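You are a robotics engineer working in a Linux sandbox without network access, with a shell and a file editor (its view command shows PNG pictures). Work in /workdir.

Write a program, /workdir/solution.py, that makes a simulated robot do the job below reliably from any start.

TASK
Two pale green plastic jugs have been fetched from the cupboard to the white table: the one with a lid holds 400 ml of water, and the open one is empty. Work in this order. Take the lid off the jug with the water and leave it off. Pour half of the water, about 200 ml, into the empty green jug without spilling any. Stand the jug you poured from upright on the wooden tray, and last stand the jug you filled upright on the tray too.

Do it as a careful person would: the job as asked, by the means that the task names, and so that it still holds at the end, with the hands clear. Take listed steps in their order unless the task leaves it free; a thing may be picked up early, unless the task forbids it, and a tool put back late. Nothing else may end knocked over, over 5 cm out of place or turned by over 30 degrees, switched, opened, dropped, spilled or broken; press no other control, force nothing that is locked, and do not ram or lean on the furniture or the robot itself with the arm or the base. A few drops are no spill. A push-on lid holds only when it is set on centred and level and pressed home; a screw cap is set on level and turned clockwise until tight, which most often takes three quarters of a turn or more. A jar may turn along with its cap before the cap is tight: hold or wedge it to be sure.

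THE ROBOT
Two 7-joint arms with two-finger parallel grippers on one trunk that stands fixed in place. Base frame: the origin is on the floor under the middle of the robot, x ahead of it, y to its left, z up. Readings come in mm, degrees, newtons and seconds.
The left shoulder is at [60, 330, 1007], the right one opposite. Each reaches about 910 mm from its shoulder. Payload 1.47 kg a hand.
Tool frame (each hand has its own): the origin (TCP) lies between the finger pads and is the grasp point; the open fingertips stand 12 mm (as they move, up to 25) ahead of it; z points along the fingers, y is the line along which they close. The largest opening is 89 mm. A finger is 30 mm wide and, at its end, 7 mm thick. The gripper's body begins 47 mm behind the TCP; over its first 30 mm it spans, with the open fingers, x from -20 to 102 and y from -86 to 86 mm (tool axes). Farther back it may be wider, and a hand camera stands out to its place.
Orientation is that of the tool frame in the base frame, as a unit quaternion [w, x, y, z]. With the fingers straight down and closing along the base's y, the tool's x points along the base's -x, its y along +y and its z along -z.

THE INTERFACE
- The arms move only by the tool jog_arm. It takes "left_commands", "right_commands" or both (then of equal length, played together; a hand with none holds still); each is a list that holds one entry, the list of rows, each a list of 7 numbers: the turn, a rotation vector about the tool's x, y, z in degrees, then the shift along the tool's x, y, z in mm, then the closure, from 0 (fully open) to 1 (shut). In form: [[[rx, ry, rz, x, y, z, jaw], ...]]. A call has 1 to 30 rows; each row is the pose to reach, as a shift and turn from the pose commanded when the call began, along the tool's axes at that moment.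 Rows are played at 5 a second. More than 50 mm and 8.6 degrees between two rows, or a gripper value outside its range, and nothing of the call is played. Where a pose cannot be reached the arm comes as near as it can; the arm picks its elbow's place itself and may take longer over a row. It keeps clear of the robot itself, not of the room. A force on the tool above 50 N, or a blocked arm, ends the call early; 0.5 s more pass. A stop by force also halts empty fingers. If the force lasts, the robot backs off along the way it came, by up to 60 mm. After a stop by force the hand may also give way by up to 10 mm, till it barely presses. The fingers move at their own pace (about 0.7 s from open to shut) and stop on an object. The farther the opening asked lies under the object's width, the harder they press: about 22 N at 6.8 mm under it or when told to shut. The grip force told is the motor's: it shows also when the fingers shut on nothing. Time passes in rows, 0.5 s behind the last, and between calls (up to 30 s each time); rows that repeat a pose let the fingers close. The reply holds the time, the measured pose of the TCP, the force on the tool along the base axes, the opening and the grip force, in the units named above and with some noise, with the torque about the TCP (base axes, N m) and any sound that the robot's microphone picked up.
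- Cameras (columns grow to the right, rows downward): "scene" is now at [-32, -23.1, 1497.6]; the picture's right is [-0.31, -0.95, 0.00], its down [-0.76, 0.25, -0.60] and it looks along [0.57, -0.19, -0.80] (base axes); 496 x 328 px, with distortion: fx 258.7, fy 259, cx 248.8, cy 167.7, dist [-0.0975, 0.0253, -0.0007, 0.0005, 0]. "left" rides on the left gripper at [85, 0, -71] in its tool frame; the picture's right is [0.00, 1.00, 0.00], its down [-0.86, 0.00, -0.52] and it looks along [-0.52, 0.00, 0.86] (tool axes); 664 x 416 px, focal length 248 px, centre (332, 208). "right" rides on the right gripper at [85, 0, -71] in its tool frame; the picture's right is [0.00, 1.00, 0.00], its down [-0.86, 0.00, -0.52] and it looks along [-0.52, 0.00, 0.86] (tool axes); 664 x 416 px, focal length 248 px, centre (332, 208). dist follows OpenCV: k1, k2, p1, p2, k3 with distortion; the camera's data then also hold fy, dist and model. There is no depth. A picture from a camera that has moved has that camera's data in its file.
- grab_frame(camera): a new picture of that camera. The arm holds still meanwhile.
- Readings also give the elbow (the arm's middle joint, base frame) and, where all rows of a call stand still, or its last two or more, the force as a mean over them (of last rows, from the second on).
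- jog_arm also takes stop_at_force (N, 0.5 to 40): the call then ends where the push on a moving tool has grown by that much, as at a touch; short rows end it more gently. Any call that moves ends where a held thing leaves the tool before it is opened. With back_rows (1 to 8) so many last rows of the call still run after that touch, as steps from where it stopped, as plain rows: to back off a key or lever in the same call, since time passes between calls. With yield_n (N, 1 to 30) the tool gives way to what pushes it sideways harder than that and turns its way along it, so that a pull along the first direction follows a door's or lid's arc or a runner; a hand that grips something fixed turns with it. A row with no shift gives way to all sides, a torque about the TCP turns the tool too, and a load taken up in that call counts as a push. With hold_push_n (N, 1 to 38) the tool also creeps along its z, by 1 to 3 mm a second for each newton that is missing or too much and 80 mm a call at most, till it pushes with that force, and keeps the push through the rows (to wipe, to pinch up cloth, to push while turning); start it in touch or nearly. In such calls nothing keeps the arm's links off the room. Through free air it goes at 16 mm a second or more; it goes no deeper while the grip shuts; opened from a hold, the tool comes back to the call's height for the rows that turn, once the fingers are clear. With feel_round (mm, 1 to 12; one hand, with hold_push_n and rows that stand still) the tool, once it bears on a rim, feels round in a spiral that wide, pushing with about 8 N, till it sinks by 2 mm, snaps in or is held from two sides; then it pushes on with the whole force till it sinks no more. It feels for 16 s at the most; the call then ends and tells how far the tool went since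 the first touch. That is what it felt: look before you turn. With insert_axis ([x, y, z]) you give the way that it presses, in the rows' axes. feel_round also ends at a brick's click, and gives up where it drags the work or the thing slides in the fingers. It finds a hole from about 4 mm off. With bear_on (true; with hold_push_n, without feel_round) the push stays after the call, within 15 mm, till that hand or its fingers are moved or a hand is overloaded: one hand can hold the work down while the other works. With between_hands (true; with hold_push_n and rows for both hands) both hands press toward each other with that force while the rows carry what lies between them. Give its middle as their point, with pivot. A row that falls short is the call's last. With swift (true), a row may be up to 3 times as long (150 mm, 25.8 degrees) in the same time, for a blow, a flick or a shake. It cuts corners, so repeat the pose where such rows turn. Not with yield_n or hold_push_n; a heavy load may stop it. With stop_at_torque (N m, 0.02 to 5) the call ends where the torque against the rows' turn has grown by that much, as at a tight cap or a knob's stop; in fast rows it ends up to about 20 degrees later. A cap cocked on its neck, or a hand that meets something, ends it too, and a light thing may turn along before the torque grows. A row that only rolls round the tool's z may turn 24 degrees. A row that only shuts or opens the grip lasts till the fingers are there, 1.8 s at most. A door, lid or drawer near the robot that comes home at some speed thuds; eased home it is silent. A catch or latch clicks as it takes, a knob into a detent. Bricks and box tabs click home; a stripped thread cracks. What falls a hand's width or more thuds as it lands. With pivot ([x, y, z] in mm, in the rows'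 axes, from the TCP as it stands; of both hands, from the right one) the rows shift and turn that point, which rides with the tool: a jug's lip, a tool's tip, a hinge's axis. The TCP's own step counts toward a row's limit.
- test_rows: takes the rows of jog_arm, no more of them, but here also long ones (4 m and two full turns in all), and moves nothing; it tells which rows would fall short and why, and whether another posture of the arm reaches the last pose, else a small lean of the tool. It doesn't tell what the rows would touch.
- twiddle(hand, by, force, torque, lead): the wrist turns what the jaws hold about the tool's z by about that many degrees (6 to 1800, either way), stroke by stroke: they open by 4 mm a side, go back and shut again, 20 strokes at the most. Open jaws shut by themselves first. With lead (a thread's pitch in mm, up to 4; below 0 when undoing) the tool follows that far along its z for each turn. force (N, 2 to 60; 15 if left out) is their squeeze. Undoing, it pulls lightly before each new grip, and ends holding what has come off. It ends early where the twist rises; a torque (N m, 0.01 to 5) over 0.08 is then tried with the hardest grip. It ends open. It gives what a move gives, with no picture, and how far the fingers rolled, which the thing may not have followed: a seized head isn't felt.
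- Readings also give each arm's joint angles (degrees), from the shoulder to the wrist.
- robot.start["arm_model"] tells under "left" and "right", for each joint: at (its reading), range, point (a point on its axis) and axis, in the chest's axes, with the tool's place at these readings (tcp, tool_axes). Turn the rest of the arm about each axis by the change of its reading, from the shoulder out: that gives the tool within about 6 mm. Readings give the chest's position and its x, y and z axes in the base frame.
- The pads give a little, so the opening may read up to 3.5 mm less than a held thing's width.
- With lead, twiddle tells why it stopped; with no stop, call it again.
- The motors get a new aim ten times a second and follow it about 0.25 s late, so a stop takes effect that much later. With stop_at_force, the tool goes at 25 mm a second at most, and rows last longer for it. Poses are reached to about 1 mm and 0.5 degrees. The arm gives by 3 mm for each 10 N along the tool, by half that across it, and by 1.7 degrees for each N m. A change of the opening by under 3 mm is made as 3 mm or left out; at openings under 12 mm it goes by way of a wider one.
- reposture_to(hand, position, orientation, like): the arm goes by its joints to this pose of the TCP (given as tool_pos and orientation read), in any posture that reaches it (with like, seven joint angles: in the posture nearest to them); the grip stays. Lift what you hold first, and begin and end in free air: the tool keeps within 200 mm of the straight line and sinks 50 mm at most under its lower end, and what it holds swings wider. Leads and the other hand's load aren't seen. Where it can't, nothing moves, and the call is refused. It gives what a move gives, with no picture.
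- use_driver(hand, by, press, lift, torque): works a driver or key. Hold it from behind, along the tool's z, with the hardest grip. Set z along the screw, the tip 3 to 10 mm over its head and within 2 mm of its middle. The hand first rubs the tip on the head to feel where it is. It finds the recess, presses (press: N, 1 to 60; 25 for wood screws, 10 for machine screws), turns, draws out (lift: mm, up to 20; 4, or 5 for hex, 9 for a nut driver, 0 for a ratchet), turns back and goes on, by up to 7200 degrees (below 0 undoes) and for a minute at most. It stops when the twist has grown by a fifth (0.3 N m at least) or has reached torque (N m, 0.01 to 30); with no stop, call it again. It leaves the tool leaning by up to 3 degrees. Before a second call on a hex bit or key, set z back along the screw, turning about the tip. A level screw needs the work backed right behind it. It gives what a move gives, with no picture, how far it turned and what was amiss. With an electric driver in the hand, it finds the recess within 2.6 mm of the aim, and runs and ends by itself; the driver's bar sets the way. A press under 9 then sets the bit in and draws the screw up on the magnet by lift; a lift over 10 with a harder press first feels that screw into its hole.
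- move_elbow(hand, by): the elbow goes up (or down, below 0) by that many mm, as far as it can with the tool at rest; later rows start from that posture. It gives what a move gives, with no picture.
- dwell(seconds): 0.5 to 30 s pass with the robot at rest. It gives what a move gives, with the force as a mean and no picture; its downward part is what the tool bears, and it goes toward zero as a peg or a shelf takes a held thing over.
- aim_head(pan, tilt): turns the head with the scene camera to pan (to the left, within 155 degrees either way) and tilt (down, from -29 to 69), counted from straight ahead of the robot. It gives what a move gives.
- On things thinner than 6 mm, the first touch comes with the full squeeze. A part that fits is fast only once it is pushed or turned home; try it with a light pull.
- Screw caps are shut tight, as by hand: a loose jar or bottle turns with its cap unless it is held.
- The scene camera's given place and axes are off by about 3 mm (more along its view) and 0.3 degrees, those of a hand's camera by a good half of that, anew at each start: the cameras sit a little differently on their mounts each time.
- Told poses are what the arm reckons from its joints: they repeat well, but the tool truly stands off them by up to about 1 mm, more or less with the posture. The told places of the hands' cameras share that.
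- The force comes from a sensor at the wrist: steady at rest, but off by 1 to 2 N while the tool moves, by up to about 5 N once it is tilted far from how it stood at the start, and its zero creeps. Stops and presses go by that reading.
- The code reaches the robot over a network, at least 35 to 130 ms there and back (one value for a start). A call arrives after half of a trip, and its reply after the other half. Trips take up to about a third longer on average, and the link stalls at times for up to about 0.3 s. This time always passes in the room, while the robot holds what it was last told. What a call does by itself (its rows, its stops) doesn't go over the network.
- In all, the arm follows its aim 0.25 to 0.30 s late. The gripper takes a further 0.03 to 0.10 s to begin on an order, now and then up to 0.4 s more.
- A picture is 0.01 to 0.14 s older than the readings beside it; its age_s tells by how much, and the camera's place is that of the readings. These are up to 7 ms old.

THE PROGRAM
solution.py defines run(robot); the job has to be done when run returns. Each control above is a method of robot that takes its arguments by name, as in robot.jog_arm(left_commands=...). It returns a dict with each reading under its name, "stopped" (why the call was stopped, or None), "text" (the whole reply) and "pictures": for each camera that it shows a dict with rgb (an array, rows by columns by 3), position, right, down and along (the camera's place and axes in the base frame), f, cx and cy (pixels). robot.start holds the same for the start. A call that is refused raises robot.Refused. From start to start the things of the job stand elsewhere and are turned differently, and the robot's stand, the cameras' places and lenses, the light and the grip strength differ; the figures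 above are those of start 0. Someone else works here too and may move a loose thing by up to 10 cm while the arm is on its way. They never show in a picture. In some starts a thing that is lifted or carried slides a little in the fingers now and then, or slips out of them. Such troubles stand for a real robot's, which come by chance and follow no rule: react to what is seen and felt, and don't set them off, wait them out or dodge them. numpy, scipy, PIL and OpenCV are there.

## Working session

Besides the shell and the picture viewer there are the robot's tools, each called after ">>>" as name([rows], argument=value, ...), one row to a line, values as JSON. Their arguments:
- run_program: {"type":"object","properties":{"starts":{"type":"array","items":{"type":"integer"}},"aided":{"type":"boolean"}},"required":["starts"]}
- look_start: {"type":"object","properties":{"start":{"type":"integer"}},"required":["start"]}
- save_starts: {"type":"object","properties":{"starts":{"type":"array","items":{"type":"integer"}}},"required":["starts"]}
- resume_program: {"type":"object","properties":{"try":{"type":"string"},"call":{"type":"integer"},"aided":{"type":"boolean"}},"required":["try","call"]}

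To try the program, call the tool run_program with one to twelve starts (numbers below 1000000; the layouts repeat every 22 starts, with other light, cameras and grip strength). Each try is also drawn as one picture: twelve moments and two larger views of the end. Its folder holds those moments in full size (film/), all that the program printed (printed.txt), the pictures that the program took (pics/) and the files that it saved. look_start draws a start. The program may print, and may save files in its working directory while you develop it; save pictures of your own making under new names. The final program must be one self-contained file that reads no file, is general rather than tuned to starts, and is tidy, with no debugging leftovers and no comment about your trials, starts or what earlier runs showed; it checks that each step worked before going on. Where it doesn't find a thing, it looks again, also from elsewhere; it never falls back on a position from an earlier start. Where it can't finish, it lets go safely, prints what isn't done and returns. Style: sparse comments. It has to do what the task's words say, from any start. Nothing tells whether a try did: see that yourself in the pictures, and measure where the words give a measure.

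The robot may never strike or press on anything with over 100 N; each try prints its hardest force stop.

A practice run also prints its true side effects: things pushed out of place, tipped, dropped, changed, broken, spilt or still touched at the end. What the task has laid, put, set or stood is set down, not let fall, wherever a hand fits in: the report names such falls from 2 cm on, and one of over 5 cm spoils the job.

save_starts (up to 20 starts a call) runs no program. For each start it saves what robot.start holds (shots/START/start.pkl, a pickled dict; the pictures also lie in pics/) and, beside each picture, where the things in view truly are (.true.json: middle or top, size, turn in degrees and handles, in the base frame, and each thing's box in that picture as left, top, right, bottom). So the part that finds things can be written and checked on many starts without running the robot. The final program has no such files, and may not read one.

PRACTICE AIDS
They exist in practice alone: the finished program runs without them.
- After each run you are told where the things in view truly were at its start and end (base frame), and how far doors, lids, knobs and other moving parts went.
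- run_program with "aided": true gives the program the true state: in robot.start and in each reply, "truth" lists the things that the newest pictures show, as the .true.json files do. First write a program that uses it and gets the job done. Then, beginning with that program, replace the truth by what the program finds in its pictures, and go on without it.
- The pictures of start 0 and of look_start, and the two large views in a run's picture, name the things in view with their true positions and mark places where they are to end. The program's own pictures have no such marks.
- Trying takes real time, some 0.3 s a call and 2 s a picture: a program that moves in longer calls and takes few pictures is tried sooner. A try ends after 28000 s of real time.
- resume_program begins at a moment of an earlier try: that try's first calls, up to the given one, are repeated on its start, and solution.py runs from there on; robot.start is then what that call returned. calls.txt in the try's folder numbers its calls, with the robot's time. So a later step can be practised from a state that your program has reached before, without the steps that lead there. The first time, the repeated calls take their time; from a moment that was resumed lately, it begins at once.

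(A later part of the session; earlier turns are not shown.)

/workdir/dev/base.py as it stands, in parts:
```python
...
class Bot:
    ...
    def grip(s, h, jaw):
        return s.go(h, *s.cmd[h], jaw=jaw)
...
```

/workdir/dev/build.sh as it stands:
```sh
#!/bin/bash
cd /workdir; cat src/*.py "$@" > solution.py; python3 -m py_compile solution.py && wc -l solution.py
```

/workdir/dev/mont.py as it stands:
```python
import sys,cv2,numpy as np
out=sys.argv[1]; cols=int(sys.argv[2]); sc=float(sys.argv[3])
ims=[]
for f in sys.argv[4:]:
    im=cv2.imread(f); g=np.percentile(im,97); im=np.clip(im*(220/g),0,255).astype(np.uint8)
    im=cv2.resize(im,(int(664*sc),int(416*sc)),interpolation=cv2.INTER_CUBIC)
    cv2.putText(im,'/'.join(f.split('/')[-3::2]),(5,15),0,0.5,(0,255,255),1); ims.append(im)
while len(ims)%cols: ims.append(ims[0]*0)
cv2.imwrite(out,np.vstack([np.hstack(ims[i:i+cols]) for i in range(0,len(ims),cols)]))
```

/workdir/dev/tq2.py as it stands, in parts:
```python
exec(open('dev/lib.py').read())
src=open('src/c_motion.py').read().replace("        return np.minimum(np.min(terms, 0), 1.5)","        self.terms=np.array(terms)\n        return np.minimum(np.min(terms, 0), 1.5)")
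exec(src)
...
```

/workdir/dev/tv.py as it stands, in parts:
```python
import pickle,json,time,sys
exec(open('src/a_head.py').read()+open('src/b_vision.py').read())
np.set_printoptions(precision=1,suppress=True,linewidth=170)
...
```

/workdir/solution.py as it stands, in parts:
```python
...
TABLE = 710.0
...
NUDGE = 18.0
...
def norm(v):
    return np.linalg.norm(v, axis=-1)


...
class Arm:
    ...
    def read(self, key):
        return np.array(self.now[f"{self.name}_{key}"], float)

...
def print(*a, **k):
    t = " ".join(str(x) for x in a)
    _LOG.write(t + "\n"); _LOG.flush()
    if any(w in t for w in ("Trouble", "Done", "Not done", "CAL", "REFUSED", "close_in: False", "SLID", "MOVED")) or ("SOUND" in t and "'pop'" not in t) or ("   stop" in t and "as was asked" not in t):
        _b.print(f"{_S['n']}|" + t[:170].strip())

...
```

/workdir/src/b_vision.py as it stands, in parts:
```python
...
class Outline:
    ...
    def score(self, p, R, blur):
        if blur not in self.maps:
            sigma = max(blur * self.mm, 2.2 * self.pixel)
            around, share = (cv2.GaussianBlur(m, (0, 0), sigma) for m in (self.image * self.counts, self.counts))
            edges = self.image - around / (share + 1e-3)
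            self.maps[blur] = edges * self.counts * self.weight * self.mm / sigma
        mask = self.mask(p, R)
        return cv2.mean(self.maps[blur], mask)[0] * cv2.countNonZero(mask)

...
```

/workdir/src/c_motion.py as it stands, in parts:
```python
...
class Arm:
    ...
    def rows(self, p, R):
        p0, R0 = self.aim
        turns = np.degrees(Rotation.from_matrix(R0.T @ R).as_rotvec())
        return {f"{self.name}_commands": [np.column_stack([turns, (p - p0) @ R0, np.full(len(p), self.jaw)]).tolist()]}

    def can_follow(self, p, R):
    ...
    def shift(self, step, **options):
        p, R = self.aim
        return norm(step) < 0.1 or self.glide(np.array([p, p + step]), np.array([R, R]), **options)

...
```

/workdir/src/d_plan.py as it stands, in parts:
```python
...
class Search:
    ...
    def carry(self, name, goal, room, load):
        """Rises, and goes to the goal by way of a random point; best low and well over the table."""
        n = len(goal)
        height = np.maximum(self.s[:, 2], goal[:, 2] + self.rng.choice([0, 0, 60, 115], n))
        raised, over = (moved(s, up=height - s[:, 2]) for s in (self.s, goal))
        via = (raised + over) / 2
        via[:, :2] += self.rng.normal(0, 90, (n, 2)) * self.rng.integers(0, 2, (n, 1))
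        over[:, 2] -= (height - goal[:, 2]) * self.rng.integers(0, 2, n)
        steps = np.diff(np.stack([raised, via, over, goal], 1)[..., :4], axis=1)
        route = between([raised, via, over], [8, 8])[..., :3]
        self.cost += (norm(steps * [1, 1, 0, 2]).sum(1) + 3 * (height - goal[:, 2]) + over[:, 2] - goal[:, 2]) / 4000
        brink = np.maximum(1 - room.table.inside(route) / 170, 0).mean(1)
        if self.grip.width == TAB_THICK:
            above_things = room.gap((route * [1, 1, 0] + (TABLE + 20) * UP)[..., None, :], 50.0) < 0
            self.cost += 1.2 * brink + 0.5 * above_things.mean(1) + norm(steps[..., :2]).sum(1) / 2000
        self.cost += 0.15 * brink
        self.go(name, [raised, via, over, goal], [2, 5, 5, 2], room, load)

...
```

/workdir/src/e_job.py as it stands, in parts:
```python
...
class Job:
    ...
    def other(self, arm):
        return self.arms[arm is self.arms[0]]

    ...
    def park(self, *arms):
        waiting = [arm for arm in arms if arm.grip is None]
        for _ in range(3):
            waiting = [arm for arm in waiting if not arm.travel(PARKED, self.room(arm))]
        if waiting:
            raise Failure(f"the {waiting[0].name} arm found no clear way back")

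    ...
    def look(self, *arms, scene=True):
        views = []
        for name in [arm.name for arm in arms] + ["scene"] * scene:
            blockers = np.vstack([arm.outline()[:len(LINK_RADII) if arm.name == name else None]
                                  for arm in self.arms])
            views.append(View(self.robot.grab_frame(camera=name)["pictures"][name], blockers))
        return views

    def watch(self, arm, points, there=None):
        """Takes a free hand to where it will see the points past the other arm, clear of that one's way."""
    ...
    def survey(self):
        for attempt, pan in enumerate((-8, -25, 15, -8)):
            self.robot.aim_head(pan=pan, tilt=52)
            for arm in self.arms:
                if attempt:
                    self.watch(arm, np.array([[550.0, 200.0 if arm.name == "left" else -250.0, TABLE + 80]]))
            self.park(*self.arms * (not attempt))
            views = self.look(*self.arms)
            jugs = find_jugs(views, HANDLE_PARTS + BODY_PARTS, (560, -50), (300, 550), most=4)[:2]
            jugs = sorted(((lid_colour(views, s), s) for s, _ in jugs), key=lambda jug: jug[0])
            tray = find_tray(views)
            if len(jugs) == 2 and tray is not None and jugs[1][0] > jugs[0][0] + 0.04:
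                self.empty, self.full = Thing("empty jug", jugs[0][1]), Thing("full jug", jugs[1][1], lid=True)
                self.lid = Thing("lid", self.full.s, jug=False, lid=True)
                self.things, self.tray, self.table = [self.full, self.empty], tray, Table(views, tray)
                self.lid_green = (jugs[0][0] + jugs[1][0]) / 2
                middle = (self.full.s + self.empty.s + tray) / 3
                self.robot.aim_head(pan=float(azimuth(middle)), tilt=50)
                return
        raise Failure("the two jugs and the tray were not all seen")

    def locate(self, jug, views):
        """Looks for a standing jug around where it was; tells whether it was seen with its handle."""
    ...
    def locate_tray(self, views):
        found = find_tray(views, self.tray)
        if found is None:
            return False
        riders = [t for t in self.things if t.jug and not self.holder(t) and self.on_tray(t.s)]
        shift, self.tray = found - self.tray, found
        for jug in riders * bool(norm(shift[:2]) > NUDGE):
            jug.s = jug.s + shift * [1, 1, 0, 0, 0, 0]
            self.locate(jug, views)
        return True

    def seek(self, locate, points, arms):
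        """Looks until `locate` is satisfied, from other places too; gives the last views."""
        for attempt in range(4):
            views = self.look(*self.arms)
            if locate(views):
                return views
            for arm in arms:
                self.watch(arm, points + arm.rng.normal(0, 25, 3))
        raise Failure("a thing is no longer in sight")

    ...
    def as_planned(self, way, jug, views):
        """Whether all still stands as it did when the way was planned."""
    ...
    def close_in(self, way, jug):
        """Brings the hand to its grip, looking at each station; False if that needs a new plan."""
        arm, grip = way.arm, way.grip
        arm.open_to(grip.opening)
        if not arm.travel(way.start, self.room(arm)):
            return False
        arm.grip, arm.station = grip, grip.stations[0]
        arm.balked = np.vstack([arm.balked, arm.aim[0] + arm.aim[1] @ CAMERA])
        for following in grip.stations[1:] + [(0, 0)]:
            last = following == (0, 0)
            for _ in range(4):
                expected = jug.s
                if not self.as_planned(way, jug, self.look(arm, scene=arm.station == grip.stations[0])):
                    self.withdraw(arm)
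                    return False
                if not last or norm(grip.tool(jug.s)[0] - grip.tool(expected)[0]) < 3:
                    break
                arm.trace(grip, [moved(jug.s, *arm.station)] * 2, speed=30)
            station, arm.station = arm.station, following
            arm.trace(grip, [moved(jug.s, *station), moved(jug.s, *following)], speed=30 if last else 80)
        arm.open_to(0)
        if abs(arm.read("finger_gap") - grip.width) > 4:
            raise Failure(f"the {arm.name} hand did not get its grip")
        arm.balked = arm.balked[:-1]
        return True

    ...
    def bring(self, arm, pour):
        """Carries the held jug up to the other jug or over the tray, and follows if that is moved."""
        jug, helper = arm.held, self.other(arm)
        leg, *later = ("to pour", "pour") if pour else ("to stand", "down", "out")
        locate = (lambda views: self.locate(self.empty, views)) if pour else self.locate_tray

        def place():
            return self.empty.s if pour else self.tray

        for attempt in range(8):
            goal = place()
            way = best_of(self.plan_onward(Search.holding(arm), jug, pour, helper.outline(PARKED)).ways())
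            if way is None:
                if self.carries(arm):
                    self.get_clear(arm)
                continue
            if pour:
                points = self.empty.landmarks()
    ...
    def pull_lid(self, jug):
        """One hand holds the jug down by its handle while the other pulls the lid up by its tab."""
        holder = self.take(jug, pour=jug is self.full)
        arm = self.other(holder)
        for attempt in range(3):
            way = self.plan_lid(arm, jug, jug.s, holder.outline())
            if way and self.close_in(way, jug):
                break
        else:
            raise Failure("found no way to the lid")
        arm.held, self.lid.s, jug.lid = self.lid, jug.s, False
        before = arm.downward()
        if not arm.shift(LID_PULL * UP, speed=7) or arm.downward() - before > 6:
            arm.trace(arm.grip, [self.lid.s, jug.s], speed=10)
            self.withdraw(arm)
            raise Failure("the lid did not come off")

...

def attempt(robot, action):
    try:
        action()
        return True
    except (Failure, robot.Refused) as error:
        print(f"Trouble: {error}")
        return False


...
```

View /workdir/dev/o.png

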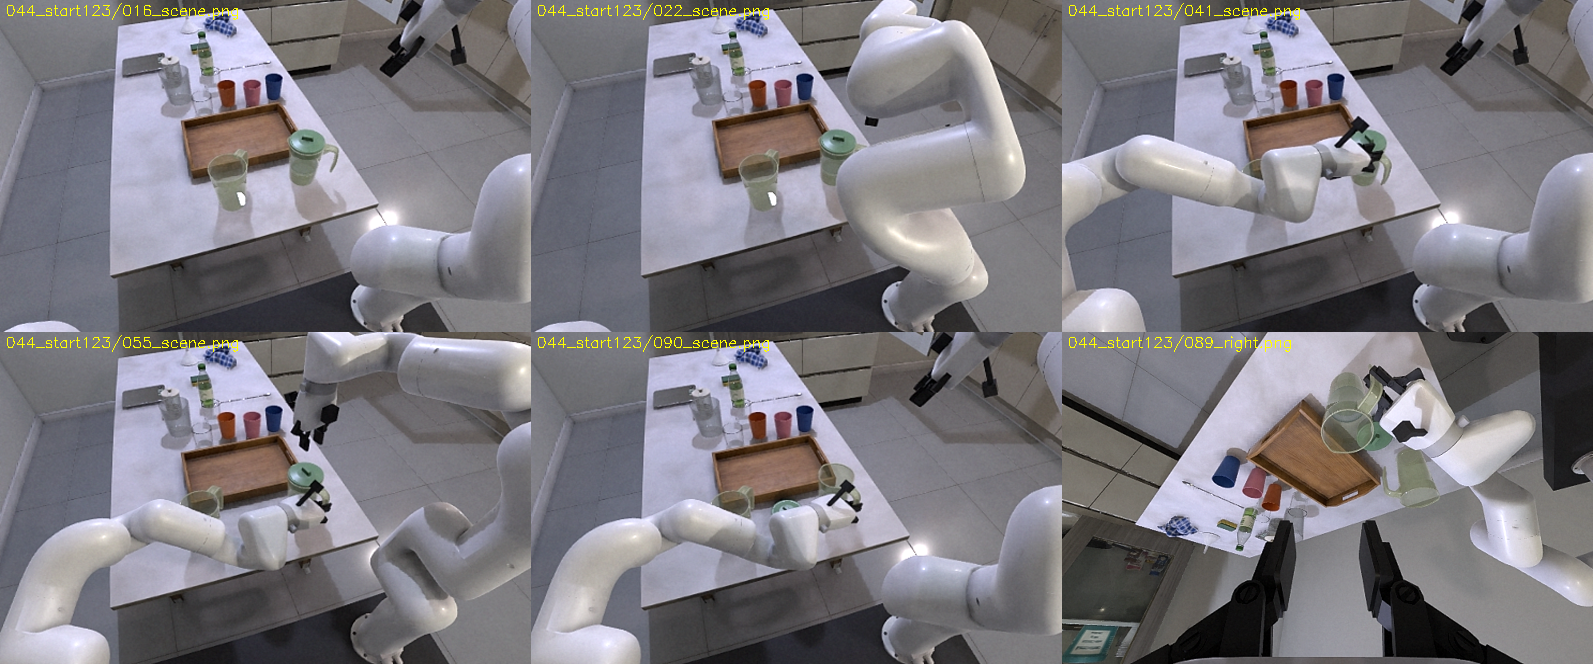

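```bash
cd /workdir; cat runs/04[24]_*/log.txt | grep -o "locate: .* jug \(True\|False\) [123]v" | sort | uniq -c; python3 - <<'E'
def rep(f,a,b):
    s=open(f).read(); assert s.count(a)==1,(f,a,s.count(a)); open(f,'w').write(s.replace(a,b))
rep('src/e_job.py',"""            last = following == (0, 0)
            for _ in range(4):
                expected = jug.s
                if not self.as_planned(way, jug, self.look(arm, scene=arm.station == grip.stations[0])):
""","""            first, last = arm.station == grip.stations[0], following == (0, 0)
            for _ in range(4):
                expected = jug.s
                views = self.look(arm, self.other(arm)) if first else self.look(arm, scene=False)
                if not self.as_planned(way, jug, views):
""")
E
cat > dev/lint.py <<'E'
import ast,sys,collections
src=open('solution.py').read(); T=ast.parse(src)
loads=collections.Counter()
for n in ast.walk(T):
    if isinstance(n,ast.Name) and isinstance(n.ctx,ast.Load): loads[n.id]+=1
    if isinstance(n,ast.Attribute) and isinstance(n.ctx,ast.Load): loads[n.attr]+=1
for n in ast.walk(T):
    if isinstance(n,(ast.FunctionDef,ast.ClassDef)) and not loads[n.name] and not n.name.startswith('__'): print('unused def',n.name)
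    if isinstance(n,ast.Attribute) and isinstance(n.ctx,ast.Store) and not loads[n.attr]: print('unused attr',n.attr,n.lineno)
    if isinstance(n,ast.FunctionDef):
        L={m.id for m in ast.walk(n) if isinstance(m,ast.Name) and isinstance(m.ctx,ast.Load)}
        for m in ast.walk(n):
            if isinstance(m,ast.Name) and isinstance(m.ctx,ast.Store) and m.id not in L and m.id!='_': print('unused local',n.name,m.id,m.lineno)
        for a in n.args.args:
            if a.arg not in L and a.arg not in('self','cls'): print('unused arg',n.name,a.arg)
for n in T.body:
    if isinstance(n,ast.Assign):
        for m in ast.walk(n.targets[0]):
            if isinstance(m,ast.Name) and not loads[m.id]: print('unused const',m.id)
for i,l in enumerate(src.split('\n'),1):
    if len(l)>112: print('long',i,len(l),l.strip()[:60])
E
dev/build.sh; python3 dev/lint.py
```

```text
      8 locate: empty jug False 1v
     19 locate: empty jug False 2v
      1 locate: empty jug False 3v
     62 locate: empty jug True 1v
    117 locate: empty jug True 2v
    236 locate: empty jug True 3v
      3 locate: full jug False 2v
    103 locate: full jug True 1v
    108 locate: full jug True 2v
    114 locate: full jug True 3v
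1528 solution.py
unused def run
unused local seek attempt 1082
unused local bring attempt 1348
unused local pull_lid attempt 1394
unused attr solid 212
long 296 113 around, share = (cv2.GaussianBlur(m, (0, 0), sigma) for m in
long 722 119 return {f"{self.name}_commands": [np.column_stack([turns, (p
long 928 117 self.cost += (norm(steps * [1, 1, 0, 2]).sum(1) + 3 * (heigh
```

```bash
cd /workdir; python3 - <<'E'
def rep(f,a,b,n=1):
    s=open(f).read(); assert s.count(a)==n,(f,a,s.count(a)); open(f,'w').write(s.replace(a,b))
J='src/e_job.py'
rep(J,"""        for attempt in range(4):
            views = self.look(*self.arms)
            if locate(views):""","""        for _ in range(4):
            views = self.look(*self.arms)
            if locate(views):""")
rep(J,"for attempt in range(8):","for _ in range(8):")
rep(J,"for attempt in range(3):\n            way = self.plan_lid","for _ in range(3):\n            way = self.plan_lid")
rep(J,"def attempt(robot, action):","def succeeds(robot, action):")
rep(J,"attempt(robot, ","succeeds(robot, ",3)
rep(J,"""            for arm in self.arms:
                if attempt:
                    self.watch(arm, np.array([[550.0, 200.0 if arm.name == "left" else -250.0, TABLE + 80]]))
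            self.park(*self.arms * (not attempt))
""","""            if attempt:
                for arm, y in zip(self.arms, (200, -250)):
                    self.watch(arm, np.array([[550, y, TABLE + 80]]))
            else:
                self.park(*self.arms)
""")
rep(J,"""        for jug in riders * bool(norm(shift[:2]) > NUDGE):
            jug.s = jug.s + shift * [1, 1, 0, 0, 0, 0]
            self.locate(jug, views)
""","""        if norm(shift[:2]) > NUDGE:
            for jug in riders:
                jug.s = jug.s + shift * [1, 1, 0, 0, 0, 0]
                self.locate(jug, views)
""")
rep('src/b_vision.py',"""            around, share = (cv2.GaussianBlur(m, (0, 0), sigma) for m in (self.image * self.counts, self.counts))
""","""            around, share = (cv2.GaussianBlur(m, (0, 0), sigma)
                             for m in (self.image * self.counts, self.counts))
""")
rep('src/c_motion.py',"""        return {f"{self.name}_commands": [np.column_stack([turns, (p - p0) @ R0, np.full(len(p), self.jaw)]).tolist()]}
""","""        rows = np.column_stack([turns, (p - p0) @ R0, np.full(len(p), self.jaw)])
        return {f"{self.name}_commands": [rows.tolist()]}
""")
rep('src/d_plan.py',"""        self.cost += (norm(steps * [1, 1, 0, 2]).sum(1) + 3 * (height - goal[:, 2]) + over[:, 2] - goal[:, 2]) / 4000
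""","""        self.cost += (norm(steps * [1, 1, 0, 2]).sum(1) + 3 * height + over[:, 2] - 4 * goal[:, 2]) / 4000
""")
E
dev/build.sh; python3 dev/lint.py; grep -n "#" solution.py; cat dev/fake.py | head -60; dev/build.sh dev/spy.py
```

```text
1532 solution.py
unused def run
unused attr solid 212
32:# ---------------------------------------------------------------- geometry
112:    # Cross-sections: outer (radius, height), inner (radius, height), half width.
162:        # Where the hand stops to look on its way in: so far up, and so far back.
167:        # From the side, one finger through the hook: the pads' faces bear the jug's moment.
179:        # From above, across the handle's top: too weak to lift the jug, but good to swivel it.
196:# ---------------------------------------------------------------- vision
217:            # A hand's own fingers are the dark shapes that reach in from below.
359:    # The height is known, but gives a little for the nearest camera's error along its view.
445:    # Blur shrinks a pale outline, which puts the jug a little too far off.
534:# ---------------------------------------------------------------- arms
575:        # The table behind the tray, and all of it until that is found, counts as full of tall things.
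599:        # Postures that could not be reached, and camera places from which a grip was given up.
620:    # The model works on many postures at once.
678:            # A joint move would pick another posture rather than end with elbow or wrist under the tool.
718:    # Moves of the real arm.
810:        # In short hops, so that the arm stays on the line that was checked.
822:# ---------------------------------------------------------------- planning
825:# Tilt, and how far the lip then is short of the other jug's middle and above its rim.
970:# ---------------------------------------------------------------- the job
1012:    # Looking.
1103:    # Planning.
1200:    # Handling.
1378:    # The steps.
1490:    # When a step has failed.

# fake displacements: the belief is shifted, so the real thing seems to have been moved
_F = {"rng": np.random.default_rng(), "done": set(), "blind": False}
def _once(k):
    if k in _F["done"]: return False
    _F["done"].add(k); return True
def _off(d, j=None, jug=None):
    for _ in range(100):
        o = np.r_[d * heading(_F["rng"].uniform(0, 360))[:2], 0, 0, 0, 0]
        if jug is None or (norm((jug.s + o - j.other_jug(jug).s)[:2]) > 150 and not j.on_tray(jug.s + o, -70) and j.table.inside(jug.s + o) > 60): break
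    print(f"   MOVED fake {o[:2]}"); return o
_br = Job.bring
def _br2(j, arm, pour):
    if pour and _once("pour"): j.empty.s = j.empty.s + _off(40, j, j.empty); _F["blind"] = True
    if not pour and _once("tray"): j.tray = j.tray + np.r_[50, 0, 0, 0, 0, 0]; _F["blind"] = True
    return _br(j, arm, pour)
Job.bring = _br2
_l3, _t3 = Job.locate, Job.locate_tray
Job.locate = lambda j, jug, v: _F["blind"] or _l3(j, jug, v)
Job.locate_tray = lambda j, v: _F["blind"] or _t3(j, v)
_tc = Arm.trace
def _tc2(a, *r, **k):
    _F["blind"] = False; return _tc(a, *r, **k)
Arm.trace = _tc2
_ga = Job.gauge
def _ga2(j, arm, ml):
    global FINGERTIPS
    o = _ga(j, arm, ml)
    if _once("mid"): FINGERTIPS = -1
    return o
Job.gauge = _ga2
_gc = Job.get_clear
def _gc2(j, arm):
    global FINGERTIPS
    FINGERTIPS = 21
    e = lambda: arm.ease(arm.q[None], j.room(arm), arm.load)[0]
    b, s = e(), arm.held.s.copy(); _gc(j, arm); print(f"   CAL get_clear {b:.2f} -> {e():.2f} by {arm.held.s - s}")
Job.get_clear = _gc2
1633 solution.py
```

>>> run_program(starts=[123], aided=true)

```text
start 123: the program ran to its end; ended at 394 s after 177 calls; force stops 0; side effects: none; picture: runs/045_start123/film.png
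truly, at the start (base frame, mm): jug middle [520.0, -343.0, 797.0], turned -30.0 degrees; jug middle [515.0, -94.0, 797.0], turned 47.0 degrees; tray top [770.0, -176.0, 719.0], turned -90.0 degrees; jug lid middle [530.0, -326.0, 882.0], turned -30.0 degrees
truly, at the end (base frame, mm): jug middle [751.0, -71.0, 806.0], turned -79.0 degrees; jug middle [795.0, -268.0, 806.0], turned 30.0 degrees; tray top [770.0, -176.0, 719.0], turned -90.0 degrees
144|CAL filled jug holds 185; poured 197; water 403; lag 2.3
177|Done.
```

```bash
cd /workdir; ls runs/044_start123 runs/044_start123/film; cat runs/044_start123/pics/040_left.json; echo; cat runs/044_start123/pics/044_left.json; P=runs/044_start123/pics; python3 dev/mont.py dev/o.png 3 0.8 $P/021_right.png $P/025_right.png $P/040_left.png runs/044_start123/film/*0[123]*.png
```

```text
runs/044_start123:
calls.txt
film
film.png
log.txt
pics
printed.txt
solution.py

runs/044_start123/film:
00_0s.png
01_17s.png
02_66s.png
03_87s.png
04_110s.png
05_138s.png
06_182s.png
07_216s.png
08_252s.png
09_297s.png
10_365s.png
11_398s.png
{"position": [409.3, -239.8, 1070.0], "right": [-0.9623, -0.272, -0.004], "down": [-0.2152, 0.7701, -0.6004], "along": [0.1664, -0.5769, -0.7997], "f": 248.5, "cx": 332.0, "cy": 208.0, "age_s": 0.099}
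{"position": [407.9, -238.9, 960.7], "right": [-0.9599, -0.2803, -0.0032], "down": [-0.2228, 0.7698, -0.5981], "along": [0.1702, -0.5734, -0.8014], "f": 248.5, "cx": 332.0, "cy": 208.0, "age_s": 0.116}
```

View /workdir/dev/o.png

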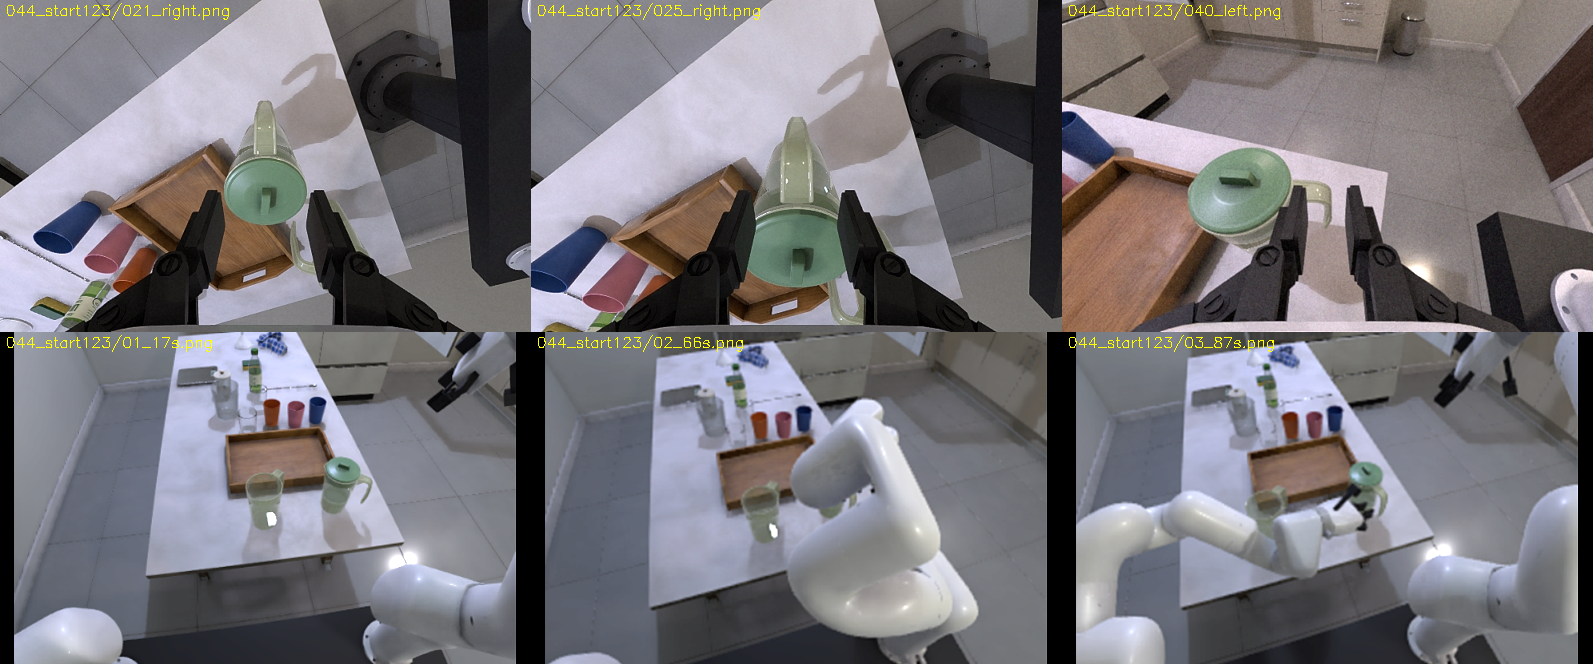

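```bash
cd /workdir; dev/build.sh; grep -n -i -E "truth|open\(|pickle|spy|debug|start [0-9]|trial" solution.py; grep -n "print(" solution.py; md5sum solution.py
```

```text
1532 solution.py
1477:        print(f"Poured about {self.poured:.0f} ml of {self.water:.0f} ml.")
1512:        print(f"Trouble: {error}")
1530:            print("Not done: " + "; ".join(name for name, _ in steps[i:]) + ".")
1532:    print("Done.")
bb7e7008357ba18c95cde9e8f1e91e00  solution.py
```

>>> run_program(starts=[124])

```text
start 124: the program ran to its end; ended at 372 s after 175 calls; force stops 0; side effects: none; picture: runs/046_start124/film.png
truly, at the start (base frame, mm): jug middle [478.0, -212.0, 797.0], turned 36.0 degrees; jug middle [465.0, 11.0, 797.0], turned 106.0 degrees; tray top [739.0, 20.0, 719.0], turned -90.0 degrees; jug lid middle [467.0, -196.0, 882.0], turned 36.0 degrees
truly, at the end (base frame, mm): jug middle [738.0, -85.0, 806.0], turned 44.0 degrees; jug middle [747.0, 134.0, 806.0], turned 132.0 degrees; tray top [739.0, 20.0, 719.0], turned -90.0 degrees
Poured about 203 ml of 403 ml.
Done.
```

>>> run_program(starts=[125,126,127,128,129,130,131,132,133,134,135])

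```text
start 125: the program ran to its end; ended at 354 s after 176 calls; force stops 0; side effects: none; picture: runs/047_start125/film.png
truly, at the start (base frame, mm): jug middle [520.0, -331.0, 797.0], turned -30.0 degrees; jug middle [520.0, -70.0, 797.0], turned 19.0 degrees; tray top [770.0, -164.0, 719.0], turned -90.0 degrees; jug lid middle [530.0, -314.0, 882.0], turned -30.0 degrees
truly, at the end (base frame, mm): jug middle [774.0, -58.0, 806.0], turned -93.0 degrees; jug middle [704.0, -242.0, 806.0], turned -47.0 degrees; tray top [770.0, -164.0, 719.0], turned -90.0 degrees
Poured about 193 ml of 403 ml.
Done.

start 126: the program ran to its end; ended at 384 s after 197 calls; force stops 0; side effects: none; picture: runs/047_start126/film.png
truly, at the start (base frame, mm): jug middle [540.0, -248.0, 797.0], turned 131.0 degrees; jug middle [573.0, 32.0, 797.0], turned -91.0 degrees; tray top [820.0, -76.0, 719.0], turned -90.0 degrees; jug lid middle [525.0, -261.0, 882.0], turned 131.0 degrees
truly, at the end (base frame, mm): jug middle [835.0, 32.0, 806.0], turned 37.0 degrees; jug middle [805.0, -174.0, 806.0], turned -77.0 degrees; tray top [820.0, -76.0, 719.0], turned -90.0 degrees
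Trouble: the lid slipped out of the fingers
Poured about 195 ml of 397 ml.
Done.

start 127: the program ran to its end; ended at 385 s after 193 calls; force stops 0; side effects: none; picture: runs/047_start127/film.png
truly, at the start (base frame, mm): jug middle [457.0, -271.0, 797.0], turned 170.0 degrees; jug middle [472.0, -84.0, 797.0], turned 115.0 degrees; tray top [770.0, -155.0, 719.0], turned -90.0 degrees; jug lid middle [454.0, -290.0, 882.0], turned 170.0 degrees
truly, at the end (base frame, mm): jug middle [755.0, -248.0, 806.0], turned -113.0 degrees; jug middle [771.0, -57.0, 806.0], turned 151.0 degrees; tray top [770.0, -155.0, 719.0], turned -90.0 degrees
Poured about 190 ml of 400 ml.
Done.

start 128: the program ran to its end; ended at 369 s after 179 calls; force stops 0; side effects: none; picture: runs/047_start128/film.png
truly, at the start (base frame, mm): jug middle [520.0, -341.0, 797.0], turned -30.0 degrees; jug middle [530.0, -94.0, 797.0], turned -9.0 degrees; tray top [770.0, -174.0, 719.0], turned -90.0 degrees; jug lid middle [530.0, -324.0, 882.0], turned -30.0 degrees
truly, at the end (base frame, mm): jug middle [765.0, -75.0, 806.0], turned -79.0 degrees; jug middle [778.0, -284.0, 806.0], turned 28.0 degrees; tray top [770.0, -174.0, 719.0], turned -90.0 degrees
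Poured about 203 ml of 406 ml.
Done.

start 129: the program ran to its end; ended at 356 s after 188 calls; force stops 0; side effects: none; picture: runs/047_start129/film.png
truly, at the start (base frame, mm): jug middle [499.0, -229.0, 797.0], turned -12.0 degrees; jug middle [513.0, 15.0, 797.0], turned 180.0 degrees; tray top [770.0, -75.0, 719.0], turned -90.0 degrees; jug lid middle [503.0, -210.0, 882.0], turned -12.0 degrees
truly, at the end (base frame, mm): jug middle [763.0, 35.0, 806.0], turned -72.0 degrees; jug middle [760.0, -159.0, 806.0], turned -136.0 degrees; tray top [770.0, -75.0, 719.0], turned -90.0 degrees
Poured about 199 ml of 409 ml.
Done.

start 130: the program ran to its end; ended at 336 s after 169 calls; force stops 0; side effects: none; picture: runs/047_start130/film.png
truly, at the start (base frame, mm): jug middle [515.0, -268.0, 797.0], turned -60.0 degrees; jug middle [549.0, 4.0, 797.0], turned 55.0 degrees; tray top [820.0, -119.0, 719.0], turned -90.0 degrees; jug lid middle [532.0, -258.0, 882.0], turned -60.0 degrees
truly, at the end (base frame, mm): jug middle [798.0, -19.0, 806.0], turned -82.0 degrees; jug middle [828.0, -222.0, 806.0], turned 50.0 degrees; tray top [820.0, -119.0, 719.0], turned -90.0 degrees
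Poured about 198 ml of 406 ml.
Done.

start 131: the program ran to its end; ended at 343 s after 177 calls; force stops 0; side effects: none; picture: runs/047_start131/film.png
truly, at the start (base frame, mm): jug middle [426.0, -287.0, 797.0], turned -36.0 degrees; jug middle [423.0, 69.0, 797.0], turned -75.0 degrees; tray top [678.0, -30.0, 719.0], turned -90.0 degrees; jug lid middle [437.0, -271.0, 882.0], turned -36.0 degrees
truly, at the end (base frame, mm): jug middle [697.0, 78.0, 806.0], turned 115.0 degrees; jug middle [657.0, -118.0, 806.0], turned -111.0 degrees; tray top [678.0, -30.0, 719.0], turned -90.0 degrees
Poured about 207 ml of 400 ml.
Done.

start 132: the program ran to its end; ended at 376 s after 185 calls; force stops 0; side effects: none; picture: runs/047_start132/film.png
truly, at the start (base frame, mm): jug middle [570.0, -325.0, 797.0], turned -30.0 degrees; jug middle [584.0, -99.0, 797.0], turned 176.0 degrees; tray top [820.0, -158.0, 719.0], turned -90.0 degrees; jug lid middle [580.0, -308.0, 882.0], turned -30.0 degrees
truly, at the end (base frame, mm): jug middle [822.0, -61.0, 806.0], turned -73.0 degrees; jug middle [763.0, -250.0, 806.0], turned 180.0 degrees; tray top [820.0, -158.0, 719.0], turned -90.0 degrees
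Poured about 201 ml of 406 ml.
Done.

start 133: the program ran to its end; ended at 417 s after 200 calls; force stops 0; side effects: none; picture: runs/047_start133/film.png
truly, at the start (base frame, mm): jug middle [494.0, -165.0, 797.0], turned -161.0 degrees; jug middle [465.0, 18.0, 797.0], turned -110.0 degrees; tray top [770.0, -18.0, 719.0], turned -90.0 degrees; jug lid middle [500.0, -183.0, 882.0], turned -161.0 degrees
truly, at the end (base frame, mm): jug middle [738.0, -124.0, 806.0], turned -119.0 degrees; jug middle [744.0, 86.0, 806.0], turned -81.0 degrees; tray top [770.0, -18.0, 719.0], turned -90.0 degrees
Poured about 207 ml of 397 ml.
Done.

start 134: the program ran to its end; ended at 374 s after 183 calls; force stops 0; side effects: none; picture: runs/047_start134/film.png
truly, at the start (base frame, mm): jug middle [468.0, -125.0, 797.0], turned -19.0 degrees; jug middle [563.0, 72.0, 797.0], turned 16.0 degrees; tray top [820.0, 23.0, 719.0], turned -90.0 degrees; jug lid middle [474.0, -107.0, 882.0], turned -19.0 degrees
truly, at the end (base frame, mm): jug middle [806.0, 113.0, 806.0], turned -66.0 degrees; jug middle [807.0, -66.0, 806.0], turned -18.0 degrees; tray top [820.0, 23.0, 719.0], turned -90.0 degrees
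Poured about 205 ml of 406 ml.
Done.

start 135: the program ran to its end; ended at 372 s after 179 calls; force stops 0; side effects: none; picture: runs/047_start135/film.png
truly, at the start (base frame, mm): jug middle [475.0, -246.0, 797.0], turned -143.0 degrees; jug middle [544.0, 23.0, 797.0], turned 78.0 degrees; tray top [820.0, -104.0, 719.0], turned -90.0 degrees; jug lid middle [487.0, -262.0, 882.0], turned -143.0 degrees
truly, at the end (base frame, mm): jug middle [827.0, -11.0, 806.0], turned -76.0 degrees; jug middle [838.0, -211.0, 806.0], turned 44.0 degrees; tray top [820.0, -104.0, 719.0], turned -90.0 degrees
Poured about 202 ml of 403 ml.
Done.
```

```bash
cd /workdir; python3 - <<'E'
import cv2,glob,numpy as np
ims=[]
for f in sorted(glob.glob('runs/04[67]_*/film.png')):
    im=cv2.imread(f)[600:,:640].astype(float); im=np.clip(im*(220/np.percentile(im,97)),0,255).astype(np.uint8)
    im=cv2.resize(im,None,fx=0.8,fy=0.8,interpolation=cv2.INTER_AREA); cv2.putText(im,f.split('/')[1],(15,20),0,0.6,(0,255,255),2); ims.append(im)
cv2.imwrite('dev/o.png',np.vstack([np.hstack(ims[i:i+3]) for i in range(0,12,3)]))
E
cat runs/047_start126/printed.txt; ls runs/047_start126/pics | grep png | head -32 | tr '\n' ' '
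```

```text
Trouble: the lid slipped out of the fingers
Poured about 195 ml of 397 ml.
Done.
000_left.png 000_right.png 000_scene.png 010_left.png 011_right.png 013_scene.png 015_left.png 016_right.png 017_scene.png 024_left.png 025_right.png 026_scene.png 029_left.png 031_left.png 041_right.png 042_left.png 043_scene.png 046_right.png 073_left.png 074_right.png 075_scene.png 076_left.png 077_right.png 078_scene.png 083_right.png 084_left.png 085_scene.png 087_right.png 100_right.png 101_left.png 102_scene.png 104_right.png 
```

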